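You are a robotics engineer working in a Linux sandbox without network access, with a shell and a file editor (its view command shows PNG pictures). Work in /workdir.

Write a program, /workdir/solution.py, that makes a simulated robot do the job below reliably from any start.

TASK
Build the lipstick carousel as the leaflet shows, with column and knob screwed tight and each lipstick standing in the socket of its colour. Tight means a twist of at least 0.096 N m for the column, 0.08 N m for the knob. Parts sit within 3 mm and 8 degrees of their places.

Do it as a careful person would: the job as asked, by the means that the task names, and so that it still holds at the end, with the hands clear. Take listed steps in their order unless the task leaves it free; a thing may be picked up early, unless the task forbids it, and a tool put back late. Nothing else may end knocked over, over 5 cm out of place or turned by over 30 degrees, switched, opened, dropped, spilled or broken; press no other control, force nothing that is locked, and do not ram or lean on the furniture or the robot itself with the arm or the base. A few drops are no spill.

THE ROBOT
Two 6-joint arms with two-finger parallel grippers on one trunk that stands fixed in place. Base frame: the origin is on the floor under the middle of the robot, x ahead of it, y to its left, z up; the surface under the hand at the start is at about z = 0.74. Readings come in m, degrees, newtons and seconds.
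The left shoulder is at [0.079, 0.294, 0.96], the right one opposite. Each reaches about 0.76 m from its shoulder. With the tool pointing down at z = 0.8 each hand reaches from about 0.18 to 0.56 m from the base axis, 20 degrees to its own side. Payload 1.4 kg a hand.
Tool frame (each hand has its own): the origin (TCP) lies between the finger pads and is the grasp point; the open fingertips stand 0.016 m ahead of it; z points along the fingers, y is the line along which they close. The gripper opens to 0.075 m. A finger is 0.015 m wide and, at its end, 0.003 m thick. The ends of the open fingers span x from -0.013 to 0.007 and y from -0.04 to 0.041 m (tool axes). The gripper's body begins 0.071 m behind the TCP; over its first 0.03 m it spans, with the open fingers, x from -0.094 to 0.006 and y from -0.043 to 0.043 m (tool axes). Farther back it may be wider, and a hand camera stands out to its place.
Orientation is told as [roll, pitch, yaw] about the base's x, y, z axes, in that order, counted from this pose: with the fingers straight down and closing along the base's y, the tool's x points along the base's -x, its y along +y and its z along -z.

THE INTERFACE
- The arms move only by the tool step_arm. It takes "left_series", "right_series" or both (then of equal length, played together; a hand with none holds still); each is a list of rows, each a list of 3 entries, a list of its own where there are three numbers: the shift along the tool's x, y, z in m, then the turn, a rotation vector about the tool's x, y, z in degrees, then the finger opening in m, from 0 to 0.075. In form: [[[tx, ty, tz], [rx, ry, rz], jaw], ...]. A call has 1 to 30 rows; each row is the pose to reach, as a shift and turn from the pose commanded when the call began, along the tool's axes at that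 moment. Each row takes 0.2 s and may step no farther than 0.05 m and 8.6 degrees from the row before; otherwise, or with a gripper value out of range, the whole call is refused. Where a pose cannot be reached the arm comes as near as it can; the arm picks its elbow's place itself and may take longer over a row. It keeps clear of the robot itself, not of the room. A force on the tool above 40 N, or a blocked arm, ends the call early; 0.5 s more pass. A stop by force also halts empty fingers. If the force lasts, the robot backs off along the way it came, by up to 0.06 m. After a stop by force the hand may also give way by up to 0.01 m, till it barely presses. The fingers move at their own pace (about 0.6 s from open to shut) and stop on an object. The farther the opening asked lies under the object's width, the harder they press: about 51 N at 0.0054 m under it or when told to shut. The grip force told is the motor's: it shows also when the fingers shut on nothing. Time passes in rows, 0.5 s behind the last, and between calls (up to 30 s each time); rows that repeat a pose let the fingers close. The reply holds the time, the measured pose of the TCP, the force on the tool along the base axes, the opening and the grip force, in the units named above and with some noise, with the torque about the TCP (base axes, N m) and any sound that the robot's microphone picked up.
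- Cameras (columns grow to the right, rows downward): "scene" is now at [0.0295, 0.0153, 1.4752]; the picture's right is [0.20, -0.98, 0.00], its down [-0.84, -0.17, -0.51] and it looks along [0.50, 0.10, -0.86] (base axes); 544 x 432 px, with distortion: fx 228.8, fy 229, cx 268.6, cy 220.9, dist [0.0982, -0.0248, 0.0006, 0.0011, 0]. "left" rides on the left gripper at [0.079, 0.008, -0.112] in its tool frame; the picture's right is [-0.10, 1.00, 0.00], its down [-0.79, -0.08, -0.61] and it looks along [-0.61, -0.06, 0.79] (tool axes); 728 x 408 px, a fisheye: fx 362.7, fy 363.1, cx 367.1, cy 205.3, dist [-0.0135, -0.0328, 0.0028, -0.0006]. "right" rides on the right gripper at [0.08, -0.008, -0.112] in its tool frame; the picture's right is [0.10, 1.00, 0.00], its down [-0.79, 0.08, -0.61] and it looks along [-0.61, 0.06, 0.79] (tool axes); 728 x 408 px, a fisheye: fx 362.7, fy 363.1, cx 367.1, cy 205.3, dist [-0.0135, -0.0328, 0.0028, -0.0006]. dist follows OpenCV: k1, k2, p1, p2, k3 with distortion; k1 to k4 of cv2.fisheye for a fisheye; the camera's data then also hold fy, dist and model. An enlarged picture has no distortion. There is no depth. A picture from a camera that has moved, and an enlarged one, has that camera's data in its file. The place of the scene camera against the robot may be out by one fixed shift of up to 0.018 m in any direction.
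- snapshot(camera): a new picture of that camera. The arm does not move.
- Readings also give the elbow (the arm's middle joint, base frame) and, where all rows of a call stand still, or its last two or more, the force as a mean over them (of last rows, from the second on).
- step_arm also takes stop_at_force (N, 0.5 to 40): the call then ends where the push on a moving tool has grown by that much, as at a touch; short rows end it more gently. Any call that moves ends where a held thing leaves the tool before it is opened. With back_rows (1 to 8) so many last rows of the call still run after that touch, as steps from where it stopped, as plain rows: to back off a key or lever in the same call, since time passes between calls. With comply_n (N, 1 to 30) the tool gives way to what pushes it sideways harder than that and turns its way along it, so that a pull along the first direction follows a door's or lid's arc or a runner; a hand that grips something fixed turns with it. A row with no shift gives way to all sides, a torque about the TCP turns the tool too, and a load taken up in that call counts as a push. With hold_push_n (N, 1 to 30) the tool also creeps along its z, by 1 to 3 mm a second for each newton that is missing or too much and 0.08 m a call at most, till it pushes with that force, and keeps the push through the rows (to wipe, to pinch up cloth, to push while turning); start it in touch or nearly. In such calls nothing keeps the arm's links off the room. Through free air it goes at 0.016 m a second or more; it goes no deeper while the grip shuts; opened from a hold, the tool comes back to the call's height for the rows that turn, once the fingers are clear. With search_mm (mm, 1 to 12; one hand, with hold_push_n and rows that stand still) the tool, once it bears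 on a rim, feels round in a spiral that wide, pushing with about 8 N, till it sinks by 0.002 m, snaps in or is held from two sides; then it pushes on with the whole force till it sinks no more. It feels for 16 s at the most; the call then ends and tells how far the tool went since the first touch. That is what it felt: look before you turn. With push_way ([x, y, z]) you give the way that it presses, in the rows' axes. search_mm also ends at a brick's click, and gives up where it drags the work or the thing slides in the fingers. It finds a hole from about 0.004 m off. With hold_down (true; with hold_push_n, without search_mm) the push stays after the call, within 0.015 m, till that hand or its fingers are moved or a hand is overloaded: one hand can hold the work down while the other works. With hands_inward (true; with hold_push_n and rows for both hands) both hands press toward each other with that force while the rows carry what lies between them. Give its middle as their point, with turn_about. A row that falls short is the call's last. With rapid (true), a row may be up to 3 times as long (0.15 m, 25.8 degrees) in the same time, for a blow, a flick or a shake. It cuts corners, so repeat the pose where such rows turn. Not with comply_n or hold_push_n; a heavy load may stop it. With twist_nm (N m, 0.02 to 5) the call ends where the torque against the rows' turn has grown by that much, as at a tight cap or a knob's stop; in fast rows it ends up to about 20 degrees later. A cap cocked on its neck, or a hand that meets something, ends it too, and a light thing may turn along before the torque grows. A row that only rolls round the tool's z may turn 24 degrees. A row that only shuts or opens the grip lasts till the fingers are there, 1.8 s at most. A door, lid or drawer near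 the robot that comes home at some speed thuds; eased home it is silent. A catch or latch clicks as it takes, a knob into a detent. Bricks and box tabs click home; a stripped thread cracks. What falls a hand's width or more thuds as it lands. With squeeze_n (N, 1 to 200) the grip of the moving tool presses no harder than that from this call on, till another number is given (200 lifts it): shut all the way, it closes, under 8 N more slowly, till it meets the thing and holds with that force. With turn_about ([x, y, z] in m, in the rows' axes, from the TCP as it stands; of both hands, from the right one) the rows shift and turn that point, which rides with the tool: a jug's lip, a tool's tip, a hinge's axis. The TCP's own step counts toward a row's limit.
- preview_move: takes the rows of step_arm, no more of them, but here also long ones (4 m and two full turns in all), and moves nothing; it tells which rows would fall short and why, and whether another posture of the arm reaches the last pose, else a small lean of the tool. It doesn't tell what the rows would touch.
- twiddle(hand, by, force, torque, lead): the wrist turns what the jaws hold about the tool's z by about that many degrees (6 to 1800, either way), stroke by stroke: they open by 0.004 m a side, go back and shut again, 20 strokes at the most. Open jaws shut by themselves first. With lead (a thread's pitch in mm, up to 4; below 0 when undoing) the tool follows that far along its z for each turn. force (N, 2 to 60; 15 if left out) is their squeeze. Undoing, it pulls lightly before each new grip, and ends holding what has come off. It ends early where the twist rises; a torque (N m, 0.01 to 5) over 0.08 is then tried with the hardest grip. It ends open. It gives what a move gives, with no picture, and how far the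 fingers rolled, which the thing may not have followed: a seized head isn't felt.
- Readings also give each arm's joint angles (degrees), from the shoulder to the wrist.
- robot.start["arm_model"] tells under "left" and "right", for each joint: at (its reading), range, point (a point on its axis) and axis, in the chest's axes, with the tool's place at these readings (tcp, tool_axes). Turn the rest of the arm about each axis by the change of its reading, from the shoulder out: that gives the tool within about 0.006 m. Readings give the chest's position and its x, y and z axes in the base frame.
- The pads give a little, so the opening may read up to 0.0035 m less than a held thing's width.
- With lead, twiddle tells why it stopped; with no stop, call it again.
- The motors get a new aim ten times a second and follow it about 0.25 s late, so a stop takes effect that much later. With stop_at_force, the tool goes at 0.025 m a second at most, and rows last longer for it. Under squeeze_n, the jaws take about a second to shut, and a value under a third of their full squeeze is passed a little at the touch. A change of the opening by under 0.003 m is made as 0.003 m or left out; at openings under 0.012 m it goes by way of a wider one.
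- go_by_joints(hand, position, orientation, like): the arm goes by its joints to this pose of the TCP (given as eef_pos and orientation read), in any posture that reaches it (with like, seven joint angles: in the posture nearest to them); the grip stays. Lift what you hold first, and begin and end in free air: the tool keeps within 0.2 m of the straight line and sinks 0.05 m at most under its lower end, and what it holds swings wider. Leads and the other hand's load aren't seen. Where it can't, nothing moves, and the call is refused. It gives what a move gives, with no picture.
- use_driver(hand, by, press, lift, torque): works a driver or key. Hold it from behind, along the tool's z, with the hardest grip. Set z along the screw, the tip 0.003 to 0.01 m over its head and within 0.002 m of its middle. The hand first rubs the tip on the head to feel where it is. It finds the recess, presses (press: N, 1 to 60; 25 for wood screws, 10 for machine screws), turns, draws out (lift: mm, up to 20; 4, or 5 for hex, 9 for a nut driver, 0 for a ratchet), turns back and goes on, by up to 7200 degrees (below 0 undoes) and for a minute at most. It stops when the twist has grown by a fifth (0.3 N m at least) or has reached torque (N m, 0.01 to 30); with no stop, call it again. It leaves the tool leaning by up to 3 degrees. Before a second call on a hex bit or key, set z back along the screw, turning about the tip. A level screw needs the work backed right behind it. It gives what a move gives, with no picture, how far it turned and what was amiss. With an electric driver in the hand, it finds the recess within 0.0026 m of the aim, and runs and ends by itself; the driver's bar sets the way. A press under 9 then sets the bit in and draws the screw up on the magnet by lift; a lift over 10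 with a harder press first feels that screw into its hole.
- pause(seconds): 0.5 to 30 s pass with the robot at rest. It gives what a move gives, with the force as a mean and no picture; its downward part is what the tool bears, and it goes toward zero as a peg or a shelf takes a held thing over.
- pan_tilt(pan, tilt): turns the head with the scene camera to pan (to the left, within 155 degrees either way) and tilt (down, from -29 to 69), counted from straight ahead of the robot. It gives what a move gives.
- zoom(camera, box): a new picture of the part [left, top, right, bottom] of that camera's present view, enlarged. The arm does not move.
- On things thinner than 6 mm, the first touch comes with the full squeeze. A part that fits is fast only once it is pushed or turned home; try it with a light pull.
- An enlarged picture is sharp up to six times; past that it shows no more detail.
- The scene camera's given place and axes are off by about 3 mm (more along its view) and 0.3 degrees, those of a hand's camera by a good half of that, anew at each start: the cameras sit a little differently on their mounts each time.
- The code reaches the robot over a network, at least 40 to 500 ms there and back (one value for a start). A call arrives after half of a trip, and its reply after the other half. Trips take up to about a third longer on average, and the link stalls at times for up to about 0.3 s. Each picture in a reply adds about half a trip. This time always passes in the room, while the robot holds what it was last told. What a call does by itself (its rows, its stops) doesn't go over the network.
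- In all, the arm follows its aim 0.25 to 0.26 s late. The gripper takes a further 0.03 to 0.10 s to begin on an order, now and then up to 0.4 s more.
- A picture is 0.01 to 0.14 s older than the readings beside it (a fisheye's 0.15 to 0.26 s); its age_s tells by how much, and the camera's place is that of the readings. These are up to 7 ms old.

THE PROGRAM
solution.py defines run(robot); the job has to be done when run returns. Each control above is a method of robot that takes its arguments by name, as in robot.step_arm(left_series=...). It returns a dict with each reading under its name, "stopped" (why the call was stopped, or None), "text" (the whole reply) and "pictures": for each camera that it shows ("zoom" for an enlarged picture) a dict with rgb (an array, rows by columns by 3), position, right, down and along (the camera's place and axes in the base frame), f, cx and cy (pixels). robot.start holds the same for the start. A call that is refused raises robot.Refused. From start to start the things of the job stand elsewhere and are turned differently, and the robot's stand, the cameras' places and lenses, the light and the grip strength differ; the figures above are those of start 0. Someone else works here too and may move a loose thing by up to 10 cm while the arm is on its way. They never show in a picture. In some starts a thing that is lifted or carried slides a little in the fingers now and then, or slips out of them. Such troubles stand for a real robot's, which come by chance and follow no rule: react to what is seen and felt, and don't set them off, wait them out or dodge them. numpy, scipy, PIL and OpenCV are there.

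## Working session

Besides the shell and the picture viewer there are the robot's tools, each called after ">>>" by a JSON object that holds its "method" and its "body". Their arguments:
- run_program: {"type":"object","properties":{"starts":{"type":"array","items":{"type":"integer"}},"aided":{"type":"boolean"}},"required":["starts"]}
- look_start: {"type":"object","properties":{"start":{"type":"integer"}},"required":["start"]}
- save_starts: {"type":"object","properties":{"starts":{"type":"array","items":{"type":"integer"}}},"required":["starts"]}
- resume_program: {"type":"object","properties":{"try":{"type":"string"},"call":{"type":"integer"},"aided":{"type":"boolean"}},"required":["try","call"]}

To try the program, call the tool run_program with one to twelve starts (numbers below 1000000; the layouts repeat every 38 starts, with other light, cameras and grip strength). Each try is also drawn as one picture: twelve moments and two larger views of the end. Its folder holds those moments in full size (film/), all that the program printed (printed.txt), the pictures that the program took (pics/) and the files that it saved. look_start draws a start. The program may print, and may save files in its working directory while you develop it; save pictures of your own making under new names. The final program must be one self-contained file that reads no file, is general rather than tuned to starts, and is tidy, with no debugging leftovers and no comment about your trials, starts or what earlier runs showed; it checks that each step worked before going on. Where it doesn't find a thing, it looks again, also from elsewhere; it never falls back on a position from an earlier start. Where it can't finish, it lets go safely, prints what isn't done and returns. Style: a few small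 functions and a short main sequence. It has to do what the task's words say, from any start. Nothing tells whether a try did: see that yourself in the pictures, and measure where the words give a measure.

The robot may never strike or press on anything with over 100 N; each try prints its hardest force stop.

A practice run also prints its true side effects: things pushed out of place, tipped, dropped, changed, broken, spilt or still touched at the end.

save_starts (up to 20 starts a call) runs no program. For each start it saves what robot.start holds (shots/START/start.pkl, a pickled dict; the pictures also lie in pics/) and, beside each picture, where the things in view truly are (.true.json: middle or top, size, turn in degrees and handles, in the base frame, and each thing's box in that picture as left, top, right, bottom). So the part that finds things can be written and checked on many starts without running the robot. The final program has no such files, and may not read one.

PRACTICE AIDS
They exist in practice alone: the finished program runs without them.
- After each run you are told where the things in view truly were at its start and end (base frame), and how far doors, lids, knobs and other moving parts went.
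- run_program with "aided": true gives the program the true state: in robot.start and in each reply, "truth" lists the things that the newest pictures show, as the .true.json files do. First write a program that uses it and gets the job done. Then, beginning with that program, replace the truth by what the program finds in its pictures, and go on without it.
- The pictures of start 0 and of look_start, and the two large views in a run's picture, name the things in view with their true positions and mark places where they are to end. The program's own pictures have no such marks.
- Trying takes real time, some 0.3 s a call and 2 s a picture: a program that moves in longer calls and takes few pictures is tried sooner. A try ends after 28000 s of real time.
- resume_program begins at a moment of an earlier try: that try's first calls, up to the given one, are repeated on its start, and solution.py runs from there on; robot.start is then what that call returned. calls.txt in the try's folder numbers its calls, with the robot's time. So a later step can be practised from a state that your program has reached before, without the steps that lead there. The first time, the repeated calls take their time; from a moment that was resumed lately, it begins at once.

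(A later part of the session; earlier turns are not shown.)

View /workdir/view/a.png

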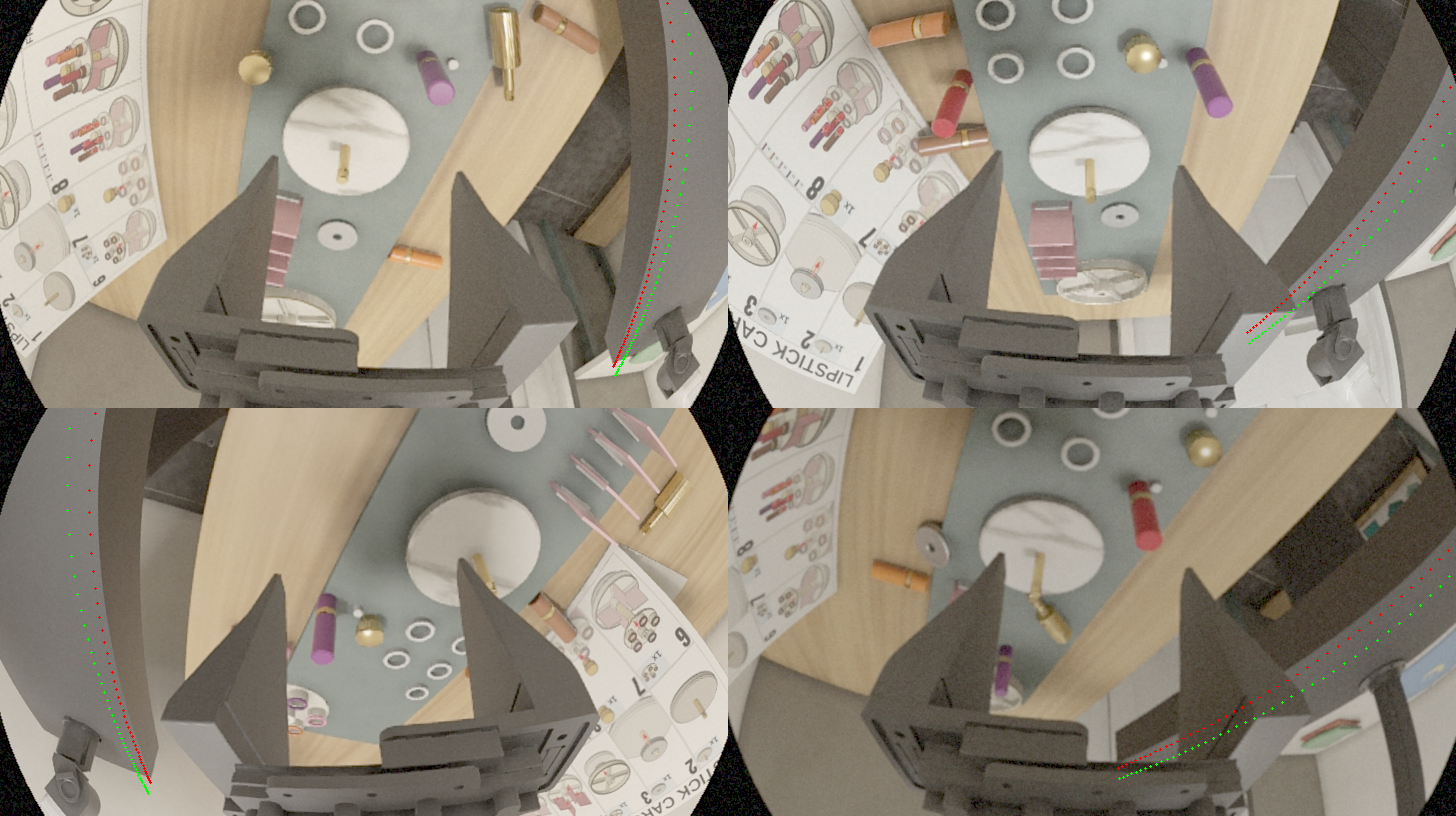

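```bash
cd /workdir; wc -l src/*; cat src/10_geometry.py src/20_shapes.py src/25_parts.py
```

```text
  118 src/10_geometry.py
  156 src/20_shapes.py
  101 src/25_parts.py
  285 src/30_vision.py
  164 src/35_finding.py
   51 src/40_gripper.py
  108 src/45_kinematics.py
  181 src/50_arm.py
   86 src/55_grips.py
  124 src/60_bench.py
 1374 total
"""Builds the lipstick carousel: ring, lower tier, dividers, column, upper tier, knob, lipsticks.

All places are 4x4 poses in the board's frame: the origin is where the post's axis meets the
board's top, x points away from the robot, z up. Lengths are in metres, angles in radians.
"""
import functools

import cv2
import numpy as np
from scipy import ndimage
from scipy.sparse.csgraph import dijkstra
from scipy.spatial.distance import cdist
from scipy.spatial.transform import Rotation

MM = 0.001
DEG = np.pi / 180
X, Y, Z = np.eye(3)
HERE = np.eye(4)
RANDOM = np.random.default_rng(0)
inv = np.linalg.inv
norm = np.linalg.norm


# ---------------------------------------------------------------- poses

def unit(v):
    return v / (norm(v, axis=-1, keepdims=True) + 1e-12)


def pose(turn=(0, 0, 0), at=(0, 0, 0)):
    """Poses from rotation vectors and places; stacks are allowed."""
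    turn, at = np.broadcast_arrays(np.asarray(turn, float), np.asarray(at, float))
    T = np.tile(np.eye(4), turn.shape[:-1] + (1, 1))
    T[..., :3, :3] = Rotation.from_rotvec(turn.reshape(-1, 3).copy()).as_matrix().reshape(turn.shape + (3,))
    T[..., :3, 3] = at
    return T


def shift(x=0.0, y=0.0, z=0.0):
    return pose(at=np.stack(np.broadcast_arrays(x, y, z), -1))


def spin(axis, angle):
    return pose(np.multiply.outer(angle, axis))


def frame(z, at, x=X):
    """The pose at a place with this z axis and its x axis as near to the given one as may be."""
    z = unit(np.asarray(z, float))
    y = np.cross(z, x)
    y = unit(y if norm(y) > 1e-3 else np.cross(z, Y + Z / 2))
    T = pose(at=at)
    T[:3, :3] = np.column_stack([np.cross(y, z), y, z])
    return T


def carry(T, points):
    """Points moved by a pose, or by each pose of a stack."""
    points = np.asarray(points, float)
    at = T[..., :3, 3] if points.ndim == 1 else T[..., None, :3, 3]
    return points @ np.swapaxes(T[..., :3, :3], -1, -2) + at


def nudge(T, twist):
    """A pose turned about its own origin by twist[:3] and shifted by twist[3:], in outer axes."""
    twist = np.asarray(twist, float)
    out = pose(twist[..., :3]) @ T
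    out[..., :3, 3] = T[..., :3, 3] + twist[..., 3:]
    return out


def gap(A, B):
    """The twist that nudges A onto B."""
    turn = B[..., :3, :3] @ np.swapaxes(A[..., :3, :3], -1, -2)
    turn = Rotation.from_matrix(turn.reshape(-1, 3, 3)).as_rotvec().reshape(turn.shape[:-1])
    return np.concatenate([turn, B[..., :3, 3] - A[..., :3, 3]], -1)


def between(A, B, step, turn=6 * DEG):
    """Poses on the straight way from A to B, at most a step or a turn apart; B is the last."""
    twist = gap(A, B)
    count = int(np.ceil(max(norm(twist[:3]) / turn, norm(twist[3:]) / step, 1)))
    return nudge(A, np.outer(np.arange(1, count + 1) / count, twist))


def spread(turn, move, axes=np.eye(3)):
    """The covariance of a twist, from standard deviations about and along the given axes."""
    both = np.kron(np.eye(2), axes)
    return both @ np.diag(np.r_[np.ones(3) * turn, np.ones(3) * move] ** 2) @ both.T


def repivot(offset):
    """Maps a twist about one point to the same motion told about a point this much farther on."""
    A = np.eye(6)
    A[3:, :3] = np.cross(offset, np.eye(3))
    return A


def angle_between(a, b):
    return np.arccos(np.clip(unit(a) @ unit(b), -1, 1))


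def wrap(angle, period=2 * np.pi):
    return (angle + period / 2) % period - period / 2


def grid(*axes):
    """All combinations of the given values, one in each row."""
    return np.stack(np.meshgrid(*axes, indexing="ij"), -1).reshape(-1, len(axes))


def circle(count):
    turn = np.arange(count) * 2 * np.pi / count
    return np.column_stack([np.cos(turn), np.sin(turn), 0 * turn])


class Trouble(Exception):
    """A step did not work out."""
# ---------------------------------------------------------------- shapes

class Shape:
    """A rigid thing: solids for clearance and hiding, and the edges by which pictures show it.

    The methods that build it take millimetres. Each edge names the colour on its inner side.
    """

    def __init__(self):
        self.tubes, self.boxes, self.balls = np.zeros((0, 6)), np.zeros((0, 6)), np.zeros((0, 4))
        self.rims, self.flanks, self.bands, self.lines = [], [], [], []
        self.low, self.high = np.zeros(3), np.zeros(3)

    def reach_to(self, low, high):
        self.low, self.high = np.minimum(self.low, low), np.maximum(self.high, high)
        return self

    def tube(self, outer, low, high, inner=None, at=(0, 0)):
        inner = -outer if inner is None else inner
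        row = [*at, (outer + inner) / 2, (outer - inner) / 2, (high + low) / 2, (high - low) / 2]
        self.tubes = np.vstack([self.tubes, np.array(row) * MM])
        return self.reach_to(np.r_[np.subtract(at, outer), low] * MM, np.r_[np.add(at, outer), high] * MM)

    def box(self, low, high):
        low, high = np.minimum(low, high) * MM, np.maximum(low, high) * MM
        self.boxes = np.vstack([self.boxes, np.r_[high + low, high - low] / 2])
        return self.reach_to(low, high)

    def of_balls(self, balls):
        """Rows of x, y, z and radius, in metres."""
        self.balls = balls
        self.low, self.high = (balls[:, :3] - balls[:, 3:]).min(0), (balls[:, :3] + balls[:, 3:]).max(0)
        return self

    def rim(self, radius, height, colour, at=(0, 0), outline=False):
        """A level circle. With a radius below 0 it rims a hole; outline keeps only the far side
        (1) or the near side (-1)."""
        self.rims.append((np.r_[at, height] * MM, radius * MM, colour, outline))
        return self

    def flank(self, start, end, radius, colour, side=None):
        """The two sides of a round bar as the eye sees them, or only the one toward side."""
        self.flanks.append((np.array(start) * MM, np.array(end) * MM, radius * MM, colour, side))
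        return self

    def line(self, start, end, out, colour):
        self.lines.append((np.array(start) * MM, np.array(end) * MM, np.array(out, float), colour))
        return self

    def band(self, radius, low, high, colour):
        """The two edges of a band round a bar of this colour."""
        self.bands += [(radius * MM, low * MM, Z, colour), (radius * MM, high * MM, -Z, colour)]
        return self

    def bar(self, radius, low, high, colour, bevel=0.8):
        """An upright round bar with its whole outline."""
        self.tube(radius, low, high).flank((0, 0, low + 2), (0, 0, high - 2), radius, colour)
        return self.rim(radius, low + bevel, colour, outline=-1).rim(radius, high - bevel, colour, outline=1)

    def distance(self, points):
        """How far points in the shape's own frame lie outside it."""
        p = points.astype(np.float32)[..., None, :]
        best = np.full(points.shape[:-1], 9.0, np.float32)
        if len(self.tubes):
            x, y, middle, wall, level, height = self.tubes.T.astype(np.float32)
            a = np.abs(np.hypot(p[..., 0] - x, p[..., 1] - y) - middle) - wall
            b = np.abs(p[..., 2] - level) - height
            best = np.where((a > 0) & (b > 0), np.hypot(a, b), np.maximum(a, b)).min(-1)
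        if len(self.boxes):
            boxes = self.boxes.astype(np.float32)
            a, b, c = (np.abs(p[..., i] - boxes[:, i]) - boxes[:, i + 3] for i in range(3))
            out = np.sqrt(np.maximum(a, 0) ** 2 + np.maximum(b, 0) ** 2 + np.maximum(c, 0) ** 2)
            best = np.minimum(best, (out + np.minimum(np.maximum(np.maximum(a, b), c), 0)).min(-1))
        if len(self.balls):
            best = np.minimum(best, (cdist(points, self.balls[:, :3]) - self.balls[:, 3]).min(-1))
        return best

    def skin(self):
        """Points on the outside, as balls of no size."""
        points = []
        for x, y, middle, wall, level, height in self.tubes:
            round_it = (middle + wall) * circle(int(8 + (middle + wall) / (2.5 * MM))) + [x, y, level]
            points += [round_it + z * Z for z in np.linspace(-height, height, 2 + int(height / (8 * MM)))]
        for box in self.boxes:
            points.append(box[:3] + grid(*(np.linspace(-a, a, 2 + int(a / (8 * MM))) for a in box[3:])))
        return np.pad(np.vstack(points), ((0, 0), (0, 1)))

    def edges(self, eye, pitch):
        """Points on the edges, about pitch apart, with directions along and out, and colours."""
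        found = []

        def stretch(start, end, out, colour):
            count = int(np.clip(norm(end - start) / pitch, 3, 110))
            points = start + np.outer((np.arange(count) + 0.5) / count, end - start)
            found.append((points, np.tile(unit(end - start), (count, 1)), np.tile(out, (count, 1)), colour))

        for middle, radius, colour, outline in self.rims:
            out = circle(int(np.clip(2 * np.pi * abs(radius) / pitch, 12, 140)))
            if outline:
                facing = ((eye - middle - radius * out) * out).sum(1) > 0
                out = out[facing == (outline * (eye[2] - middle[2]) < 0)]
            found.append((middle + abs(radius) * out, np.cross(Z, out), np.sign(radius) * out, colour))
        for start, end, radius, colour, side in self.flanks:
            along = unit(end - start)
            toward = eye - start - ((eye - start) @ along) * along
            cos = radius / max(norm(toward), radius)
            if cos < 1:
                for sign in (-1, 1):
                    out = cos * unit(toward) + sign * np.sqrt(1 - cos ** 2) * np.cross(along, unit(toward))
                    if side is None or min(out @ np.transpose(side)) > 0:
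                        stretch(start + radius * out, end + radius * out, out, colour)
        for radius, level, out, colour in self.bands:
            front = circle(40)[circle(40) @ unit(eye * [1, 1, 0]) > 0.5]
            found.append((radius * front + level * Z, np.cross(Z, front), np.tile(out, (len(front), 1)), colour))
        for line in self.lines:
            stretch(*line)
        colours = np.concatenate([np.full(len(edge[0]), edge[3], object) for edge in found])
        return *(np.vstack([edge[i] for edge in found]) for i in range(3)), colours


def bounds(shape, T):
    middle, half = carry(T, (shape.high + shape.low) / 2), np.abs(T[:3, :3]) @ (shape.high - shape.low) / 2
    return middle - half, middle + half


def nearby(points, things, reach):
    """Those of the things that come within reach of the box round the points."""
    low, high = points.min(0) - reach, points.max(0) + reach
    return [thing for thing in things for a, b in [bounds(*thing)] if (a < high).all() and (b > low).all()]


def clearance(points, things, most=30 * MM):
    """The distance from points to the nearest of things, a list of (shape, pose), up to most."""
    flat = points.reshape(-1, 3).astype(np.float32)
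    best = np.broadcast_to(most, points.shape[:-1]).astype(np.float32).reshape(-1)
    columns = np.ascontiguousarray(flat.T)
    for shape, T in things:
        low, high = np.float32(bounds(shape, T))[..., None]
        near = np.flatnonzero(((columns + best > low) & (columns - best < high)).all(0))
        if len(near):
            best[near] = np.minimum(best[near], shape.distance((flat[near] - T[:3, 3]) @ T[:3, :3]))
    return best.reshape(points.shape[:-1])


def room_for(balls, poses, things, most=30 * MM):
    """For each pose of a set of balls, how far the set stays clear of things."""
    return (clearance(carry(poses, balls[:, :3]), things, most + balls[:, 3]) - balls[:, 3]).min(-1)


def in_sight(eye, points, things):
    """Which of the points the eye can see past things."""
    if not len(points):
        return np.zeros(0, bool)
    steps = np.r_[1.5, 2.3, 3.2, 4.5, 6, 8, np.arange(10, 40, 2.5), np.arange(40, 110, 4)] * MM
    rays = points[:, None] + steps[:, None] * unit(eye - points)[:, None]
    return clearance(rays, nearby(rays[:, [0, -1]].reshape(-1, 3), things, 0), 1 * MM).min(1) >= 0
# ---------------------------------------------------------------- the kit, in millimetres

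TABLE = -12 * MM
HOLDERS = [(66, -108), (66, -160), (66, -212), (8, -108), (8, -160)]
PEGS = [(-62, -108), (-62, -190)]
RACK = [(48, 88), (48, 118), (48, 148), (48, 178)]


def make_board():
    """The board with all that is fixed to it: foot, post, holders, pegs and rack."""
    s = Shape().box((-99.3, -389.3, -12), (99.3, 389.3, 0))
    for sign in (-1, 1):
        for level, way in ((-1, Z), (-9, -Z)):
            s.flank((sign * 98.6, -385, level), (sign * 98.6, 385, level), 1, "board", [sign * X, way])
            s.flank((-95, sign * 388.5, level), (95, sign * 388.5, level), 1, "board", [sign * Y, way])
    s.tube(59.8, 0, 13.7).rim(59.8, 14, "bright", outline=1).rim(60.1, 13.7, "bright", outline=-1).tube(5, 12, 66)
    for at in HOLDERS:
        s.tube(14.8, 0, 7.5, 10.8, at).rim(14.8, 7.8, "bright", at).rim(-10.75, 7.9, "bright", at)
    for at in PEGS:
        s.tube(4.5, 0, 8, at=at).rim(4.5, 8.3, "bright", at)
    for x, y in RACK:
        for sign in (-1, 1):
            s.box((x - 20, y + sign * 2, 0), (x + 20, y + sign * 5, 12))
    return s


BOARD = make_board()
ROOM = (Shape().box((-235, -600, -200), (600, 600, -12)).box((-900, -800, -200), (800, -585, 900))
        .box((-900, 660, -200), (800, 800, 900)).box((570, -800, -200), (800, 800, 900)))
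STAND = (Shape().box((-80, -420, 700), (165, 420, 895)).tube(35, 890, 1600, at=(-35, 0))
         .tube(45, 890, 975, at=(60, 300)).tube(45, 890, 975, at=(60, -300)))


def make_ring():
    return Shape().tube(23.9, 0, 7.7, 5.8).rim(23.9, 7.7, "bright").rim(-5.6, 7.7, "bright")


def make_lower_tier():
    s = Shape().tube(77.5, 0, 5, 5.6).tube(77, 0, 19.6, 74.8).tube(13.8, 0, 29.3, 5.6)
    s.rim(77.2, 19.9, "bright").rim(-74.3, 19.9, "bright").rim(78.1, 2, "bright", outline=-1)
    s.rim(13.9, 29.4, "bright").rim(-5.4, 29.5, "bright")
    for way in circle(4):
        for side in np.outer((-1, 1), np.cross(Z, way)):
            s.box(16.5 * way + 2 * side, 71.5 * way + 4.8 * side + 14.6 * Z)
            for off, out in ((1.85, -side), (5, side)):
                s.line(22 * way + off * side + 14.9 * Z, 66 * way + off * side + 14.9 * Z, out, "bright")
    return s


SOCKETS = 42 * circle(5)[:, :2]


def make_upper_tier():
    s = Shape().tube(57.8, 0, 4.5, 5.6).tube(12.3, 0, 23.5, 5.6)
    s.rim(58, 4.7, "bright", outline=1).rim(58, 3.5, "bright", outline=-1)
    s.rim(12.4, 23.6, "any").rim(-5.4, 23.6, "bright")
    for at in SOCKETS:
        s.tube(13.4, 0, 21.3, 10.8, at)
        for side, level in ((1, 21.6), (-1, 19.5)):
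            s.rim(13.7, level, "vivid", at, side).rim(-10.2, level, "vivid", at, side)
    return s


def make_divider():
    s = Shape().box((-25, -1.5, 0), (25, 1.5, 60))
    for y in (-1.5, 1.5):
        s.line((-22, y, 60), (22, y, 60), Z + Y * y, "any")
        for sign in (-1, 1):
            s.line((sign * 25, y, 14), (sign * 25, y, 57), sign * X + Y * y, "any")
    return s


def make_column():
    s = Shape().bar(12.4, 0, 50, "gold").rim(-5.3, 0, "any")
    return s.tube(5, 0, 86).flank((0, 0, 53), (0, 0, 84), 4.9, "gold").rim(4.8, 85.5, "gold", outline=1)


def make_knob():
    s = Shape().tube(13.3, 11.5, 24.2).tube(7, 0, 28).tube(9.6, 0, 16)
    s.flank((0, 0, 13), (0, 0, 23), 13.5, "gold").flank((0, 0, 1), (0, 0, 7), 9.8, "gold")
    s.rim(13.5, 11.5, "gold", outline=-1).rim(13.3, 24.3, "gold", outline=1).rim(13.4, 24.3, "any", outline=-1)
    return s.rim(9.8, 0.2, "any").rim(-5.45, 0.2, "any")


def make_lipstick(colour):
    s = Shape().tube(10, 0, 72).rim(10, 0.8, colour, outline=-1).rim(10, 71.2, colour, outline=1)
    for low, high in ((2, 18), (29, 70)):
        s.flank((0, 0, low), (0, 0, high), 10, colour)
    return s.band(10.3, 20.5, 26, colour)


def make_leaflet():
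    """The sheet, from the middle of its lower edge, with the wedge that it lies on."""
    s = Shape().box((-8, -211, -200), (297, 211, 0)).line((0, -205, 0), (0, 205, 0), -X, "white")
    for sign in (-1, 1):
        s.line((5, sign * 210, 0), (290, sign * 210, 0), sign * Y, "white")
    return s


LEAFLET = make_leaflet()
SLOPE = shift(z=-6 * MM) @ spin(Y, -60 * DEG)
```

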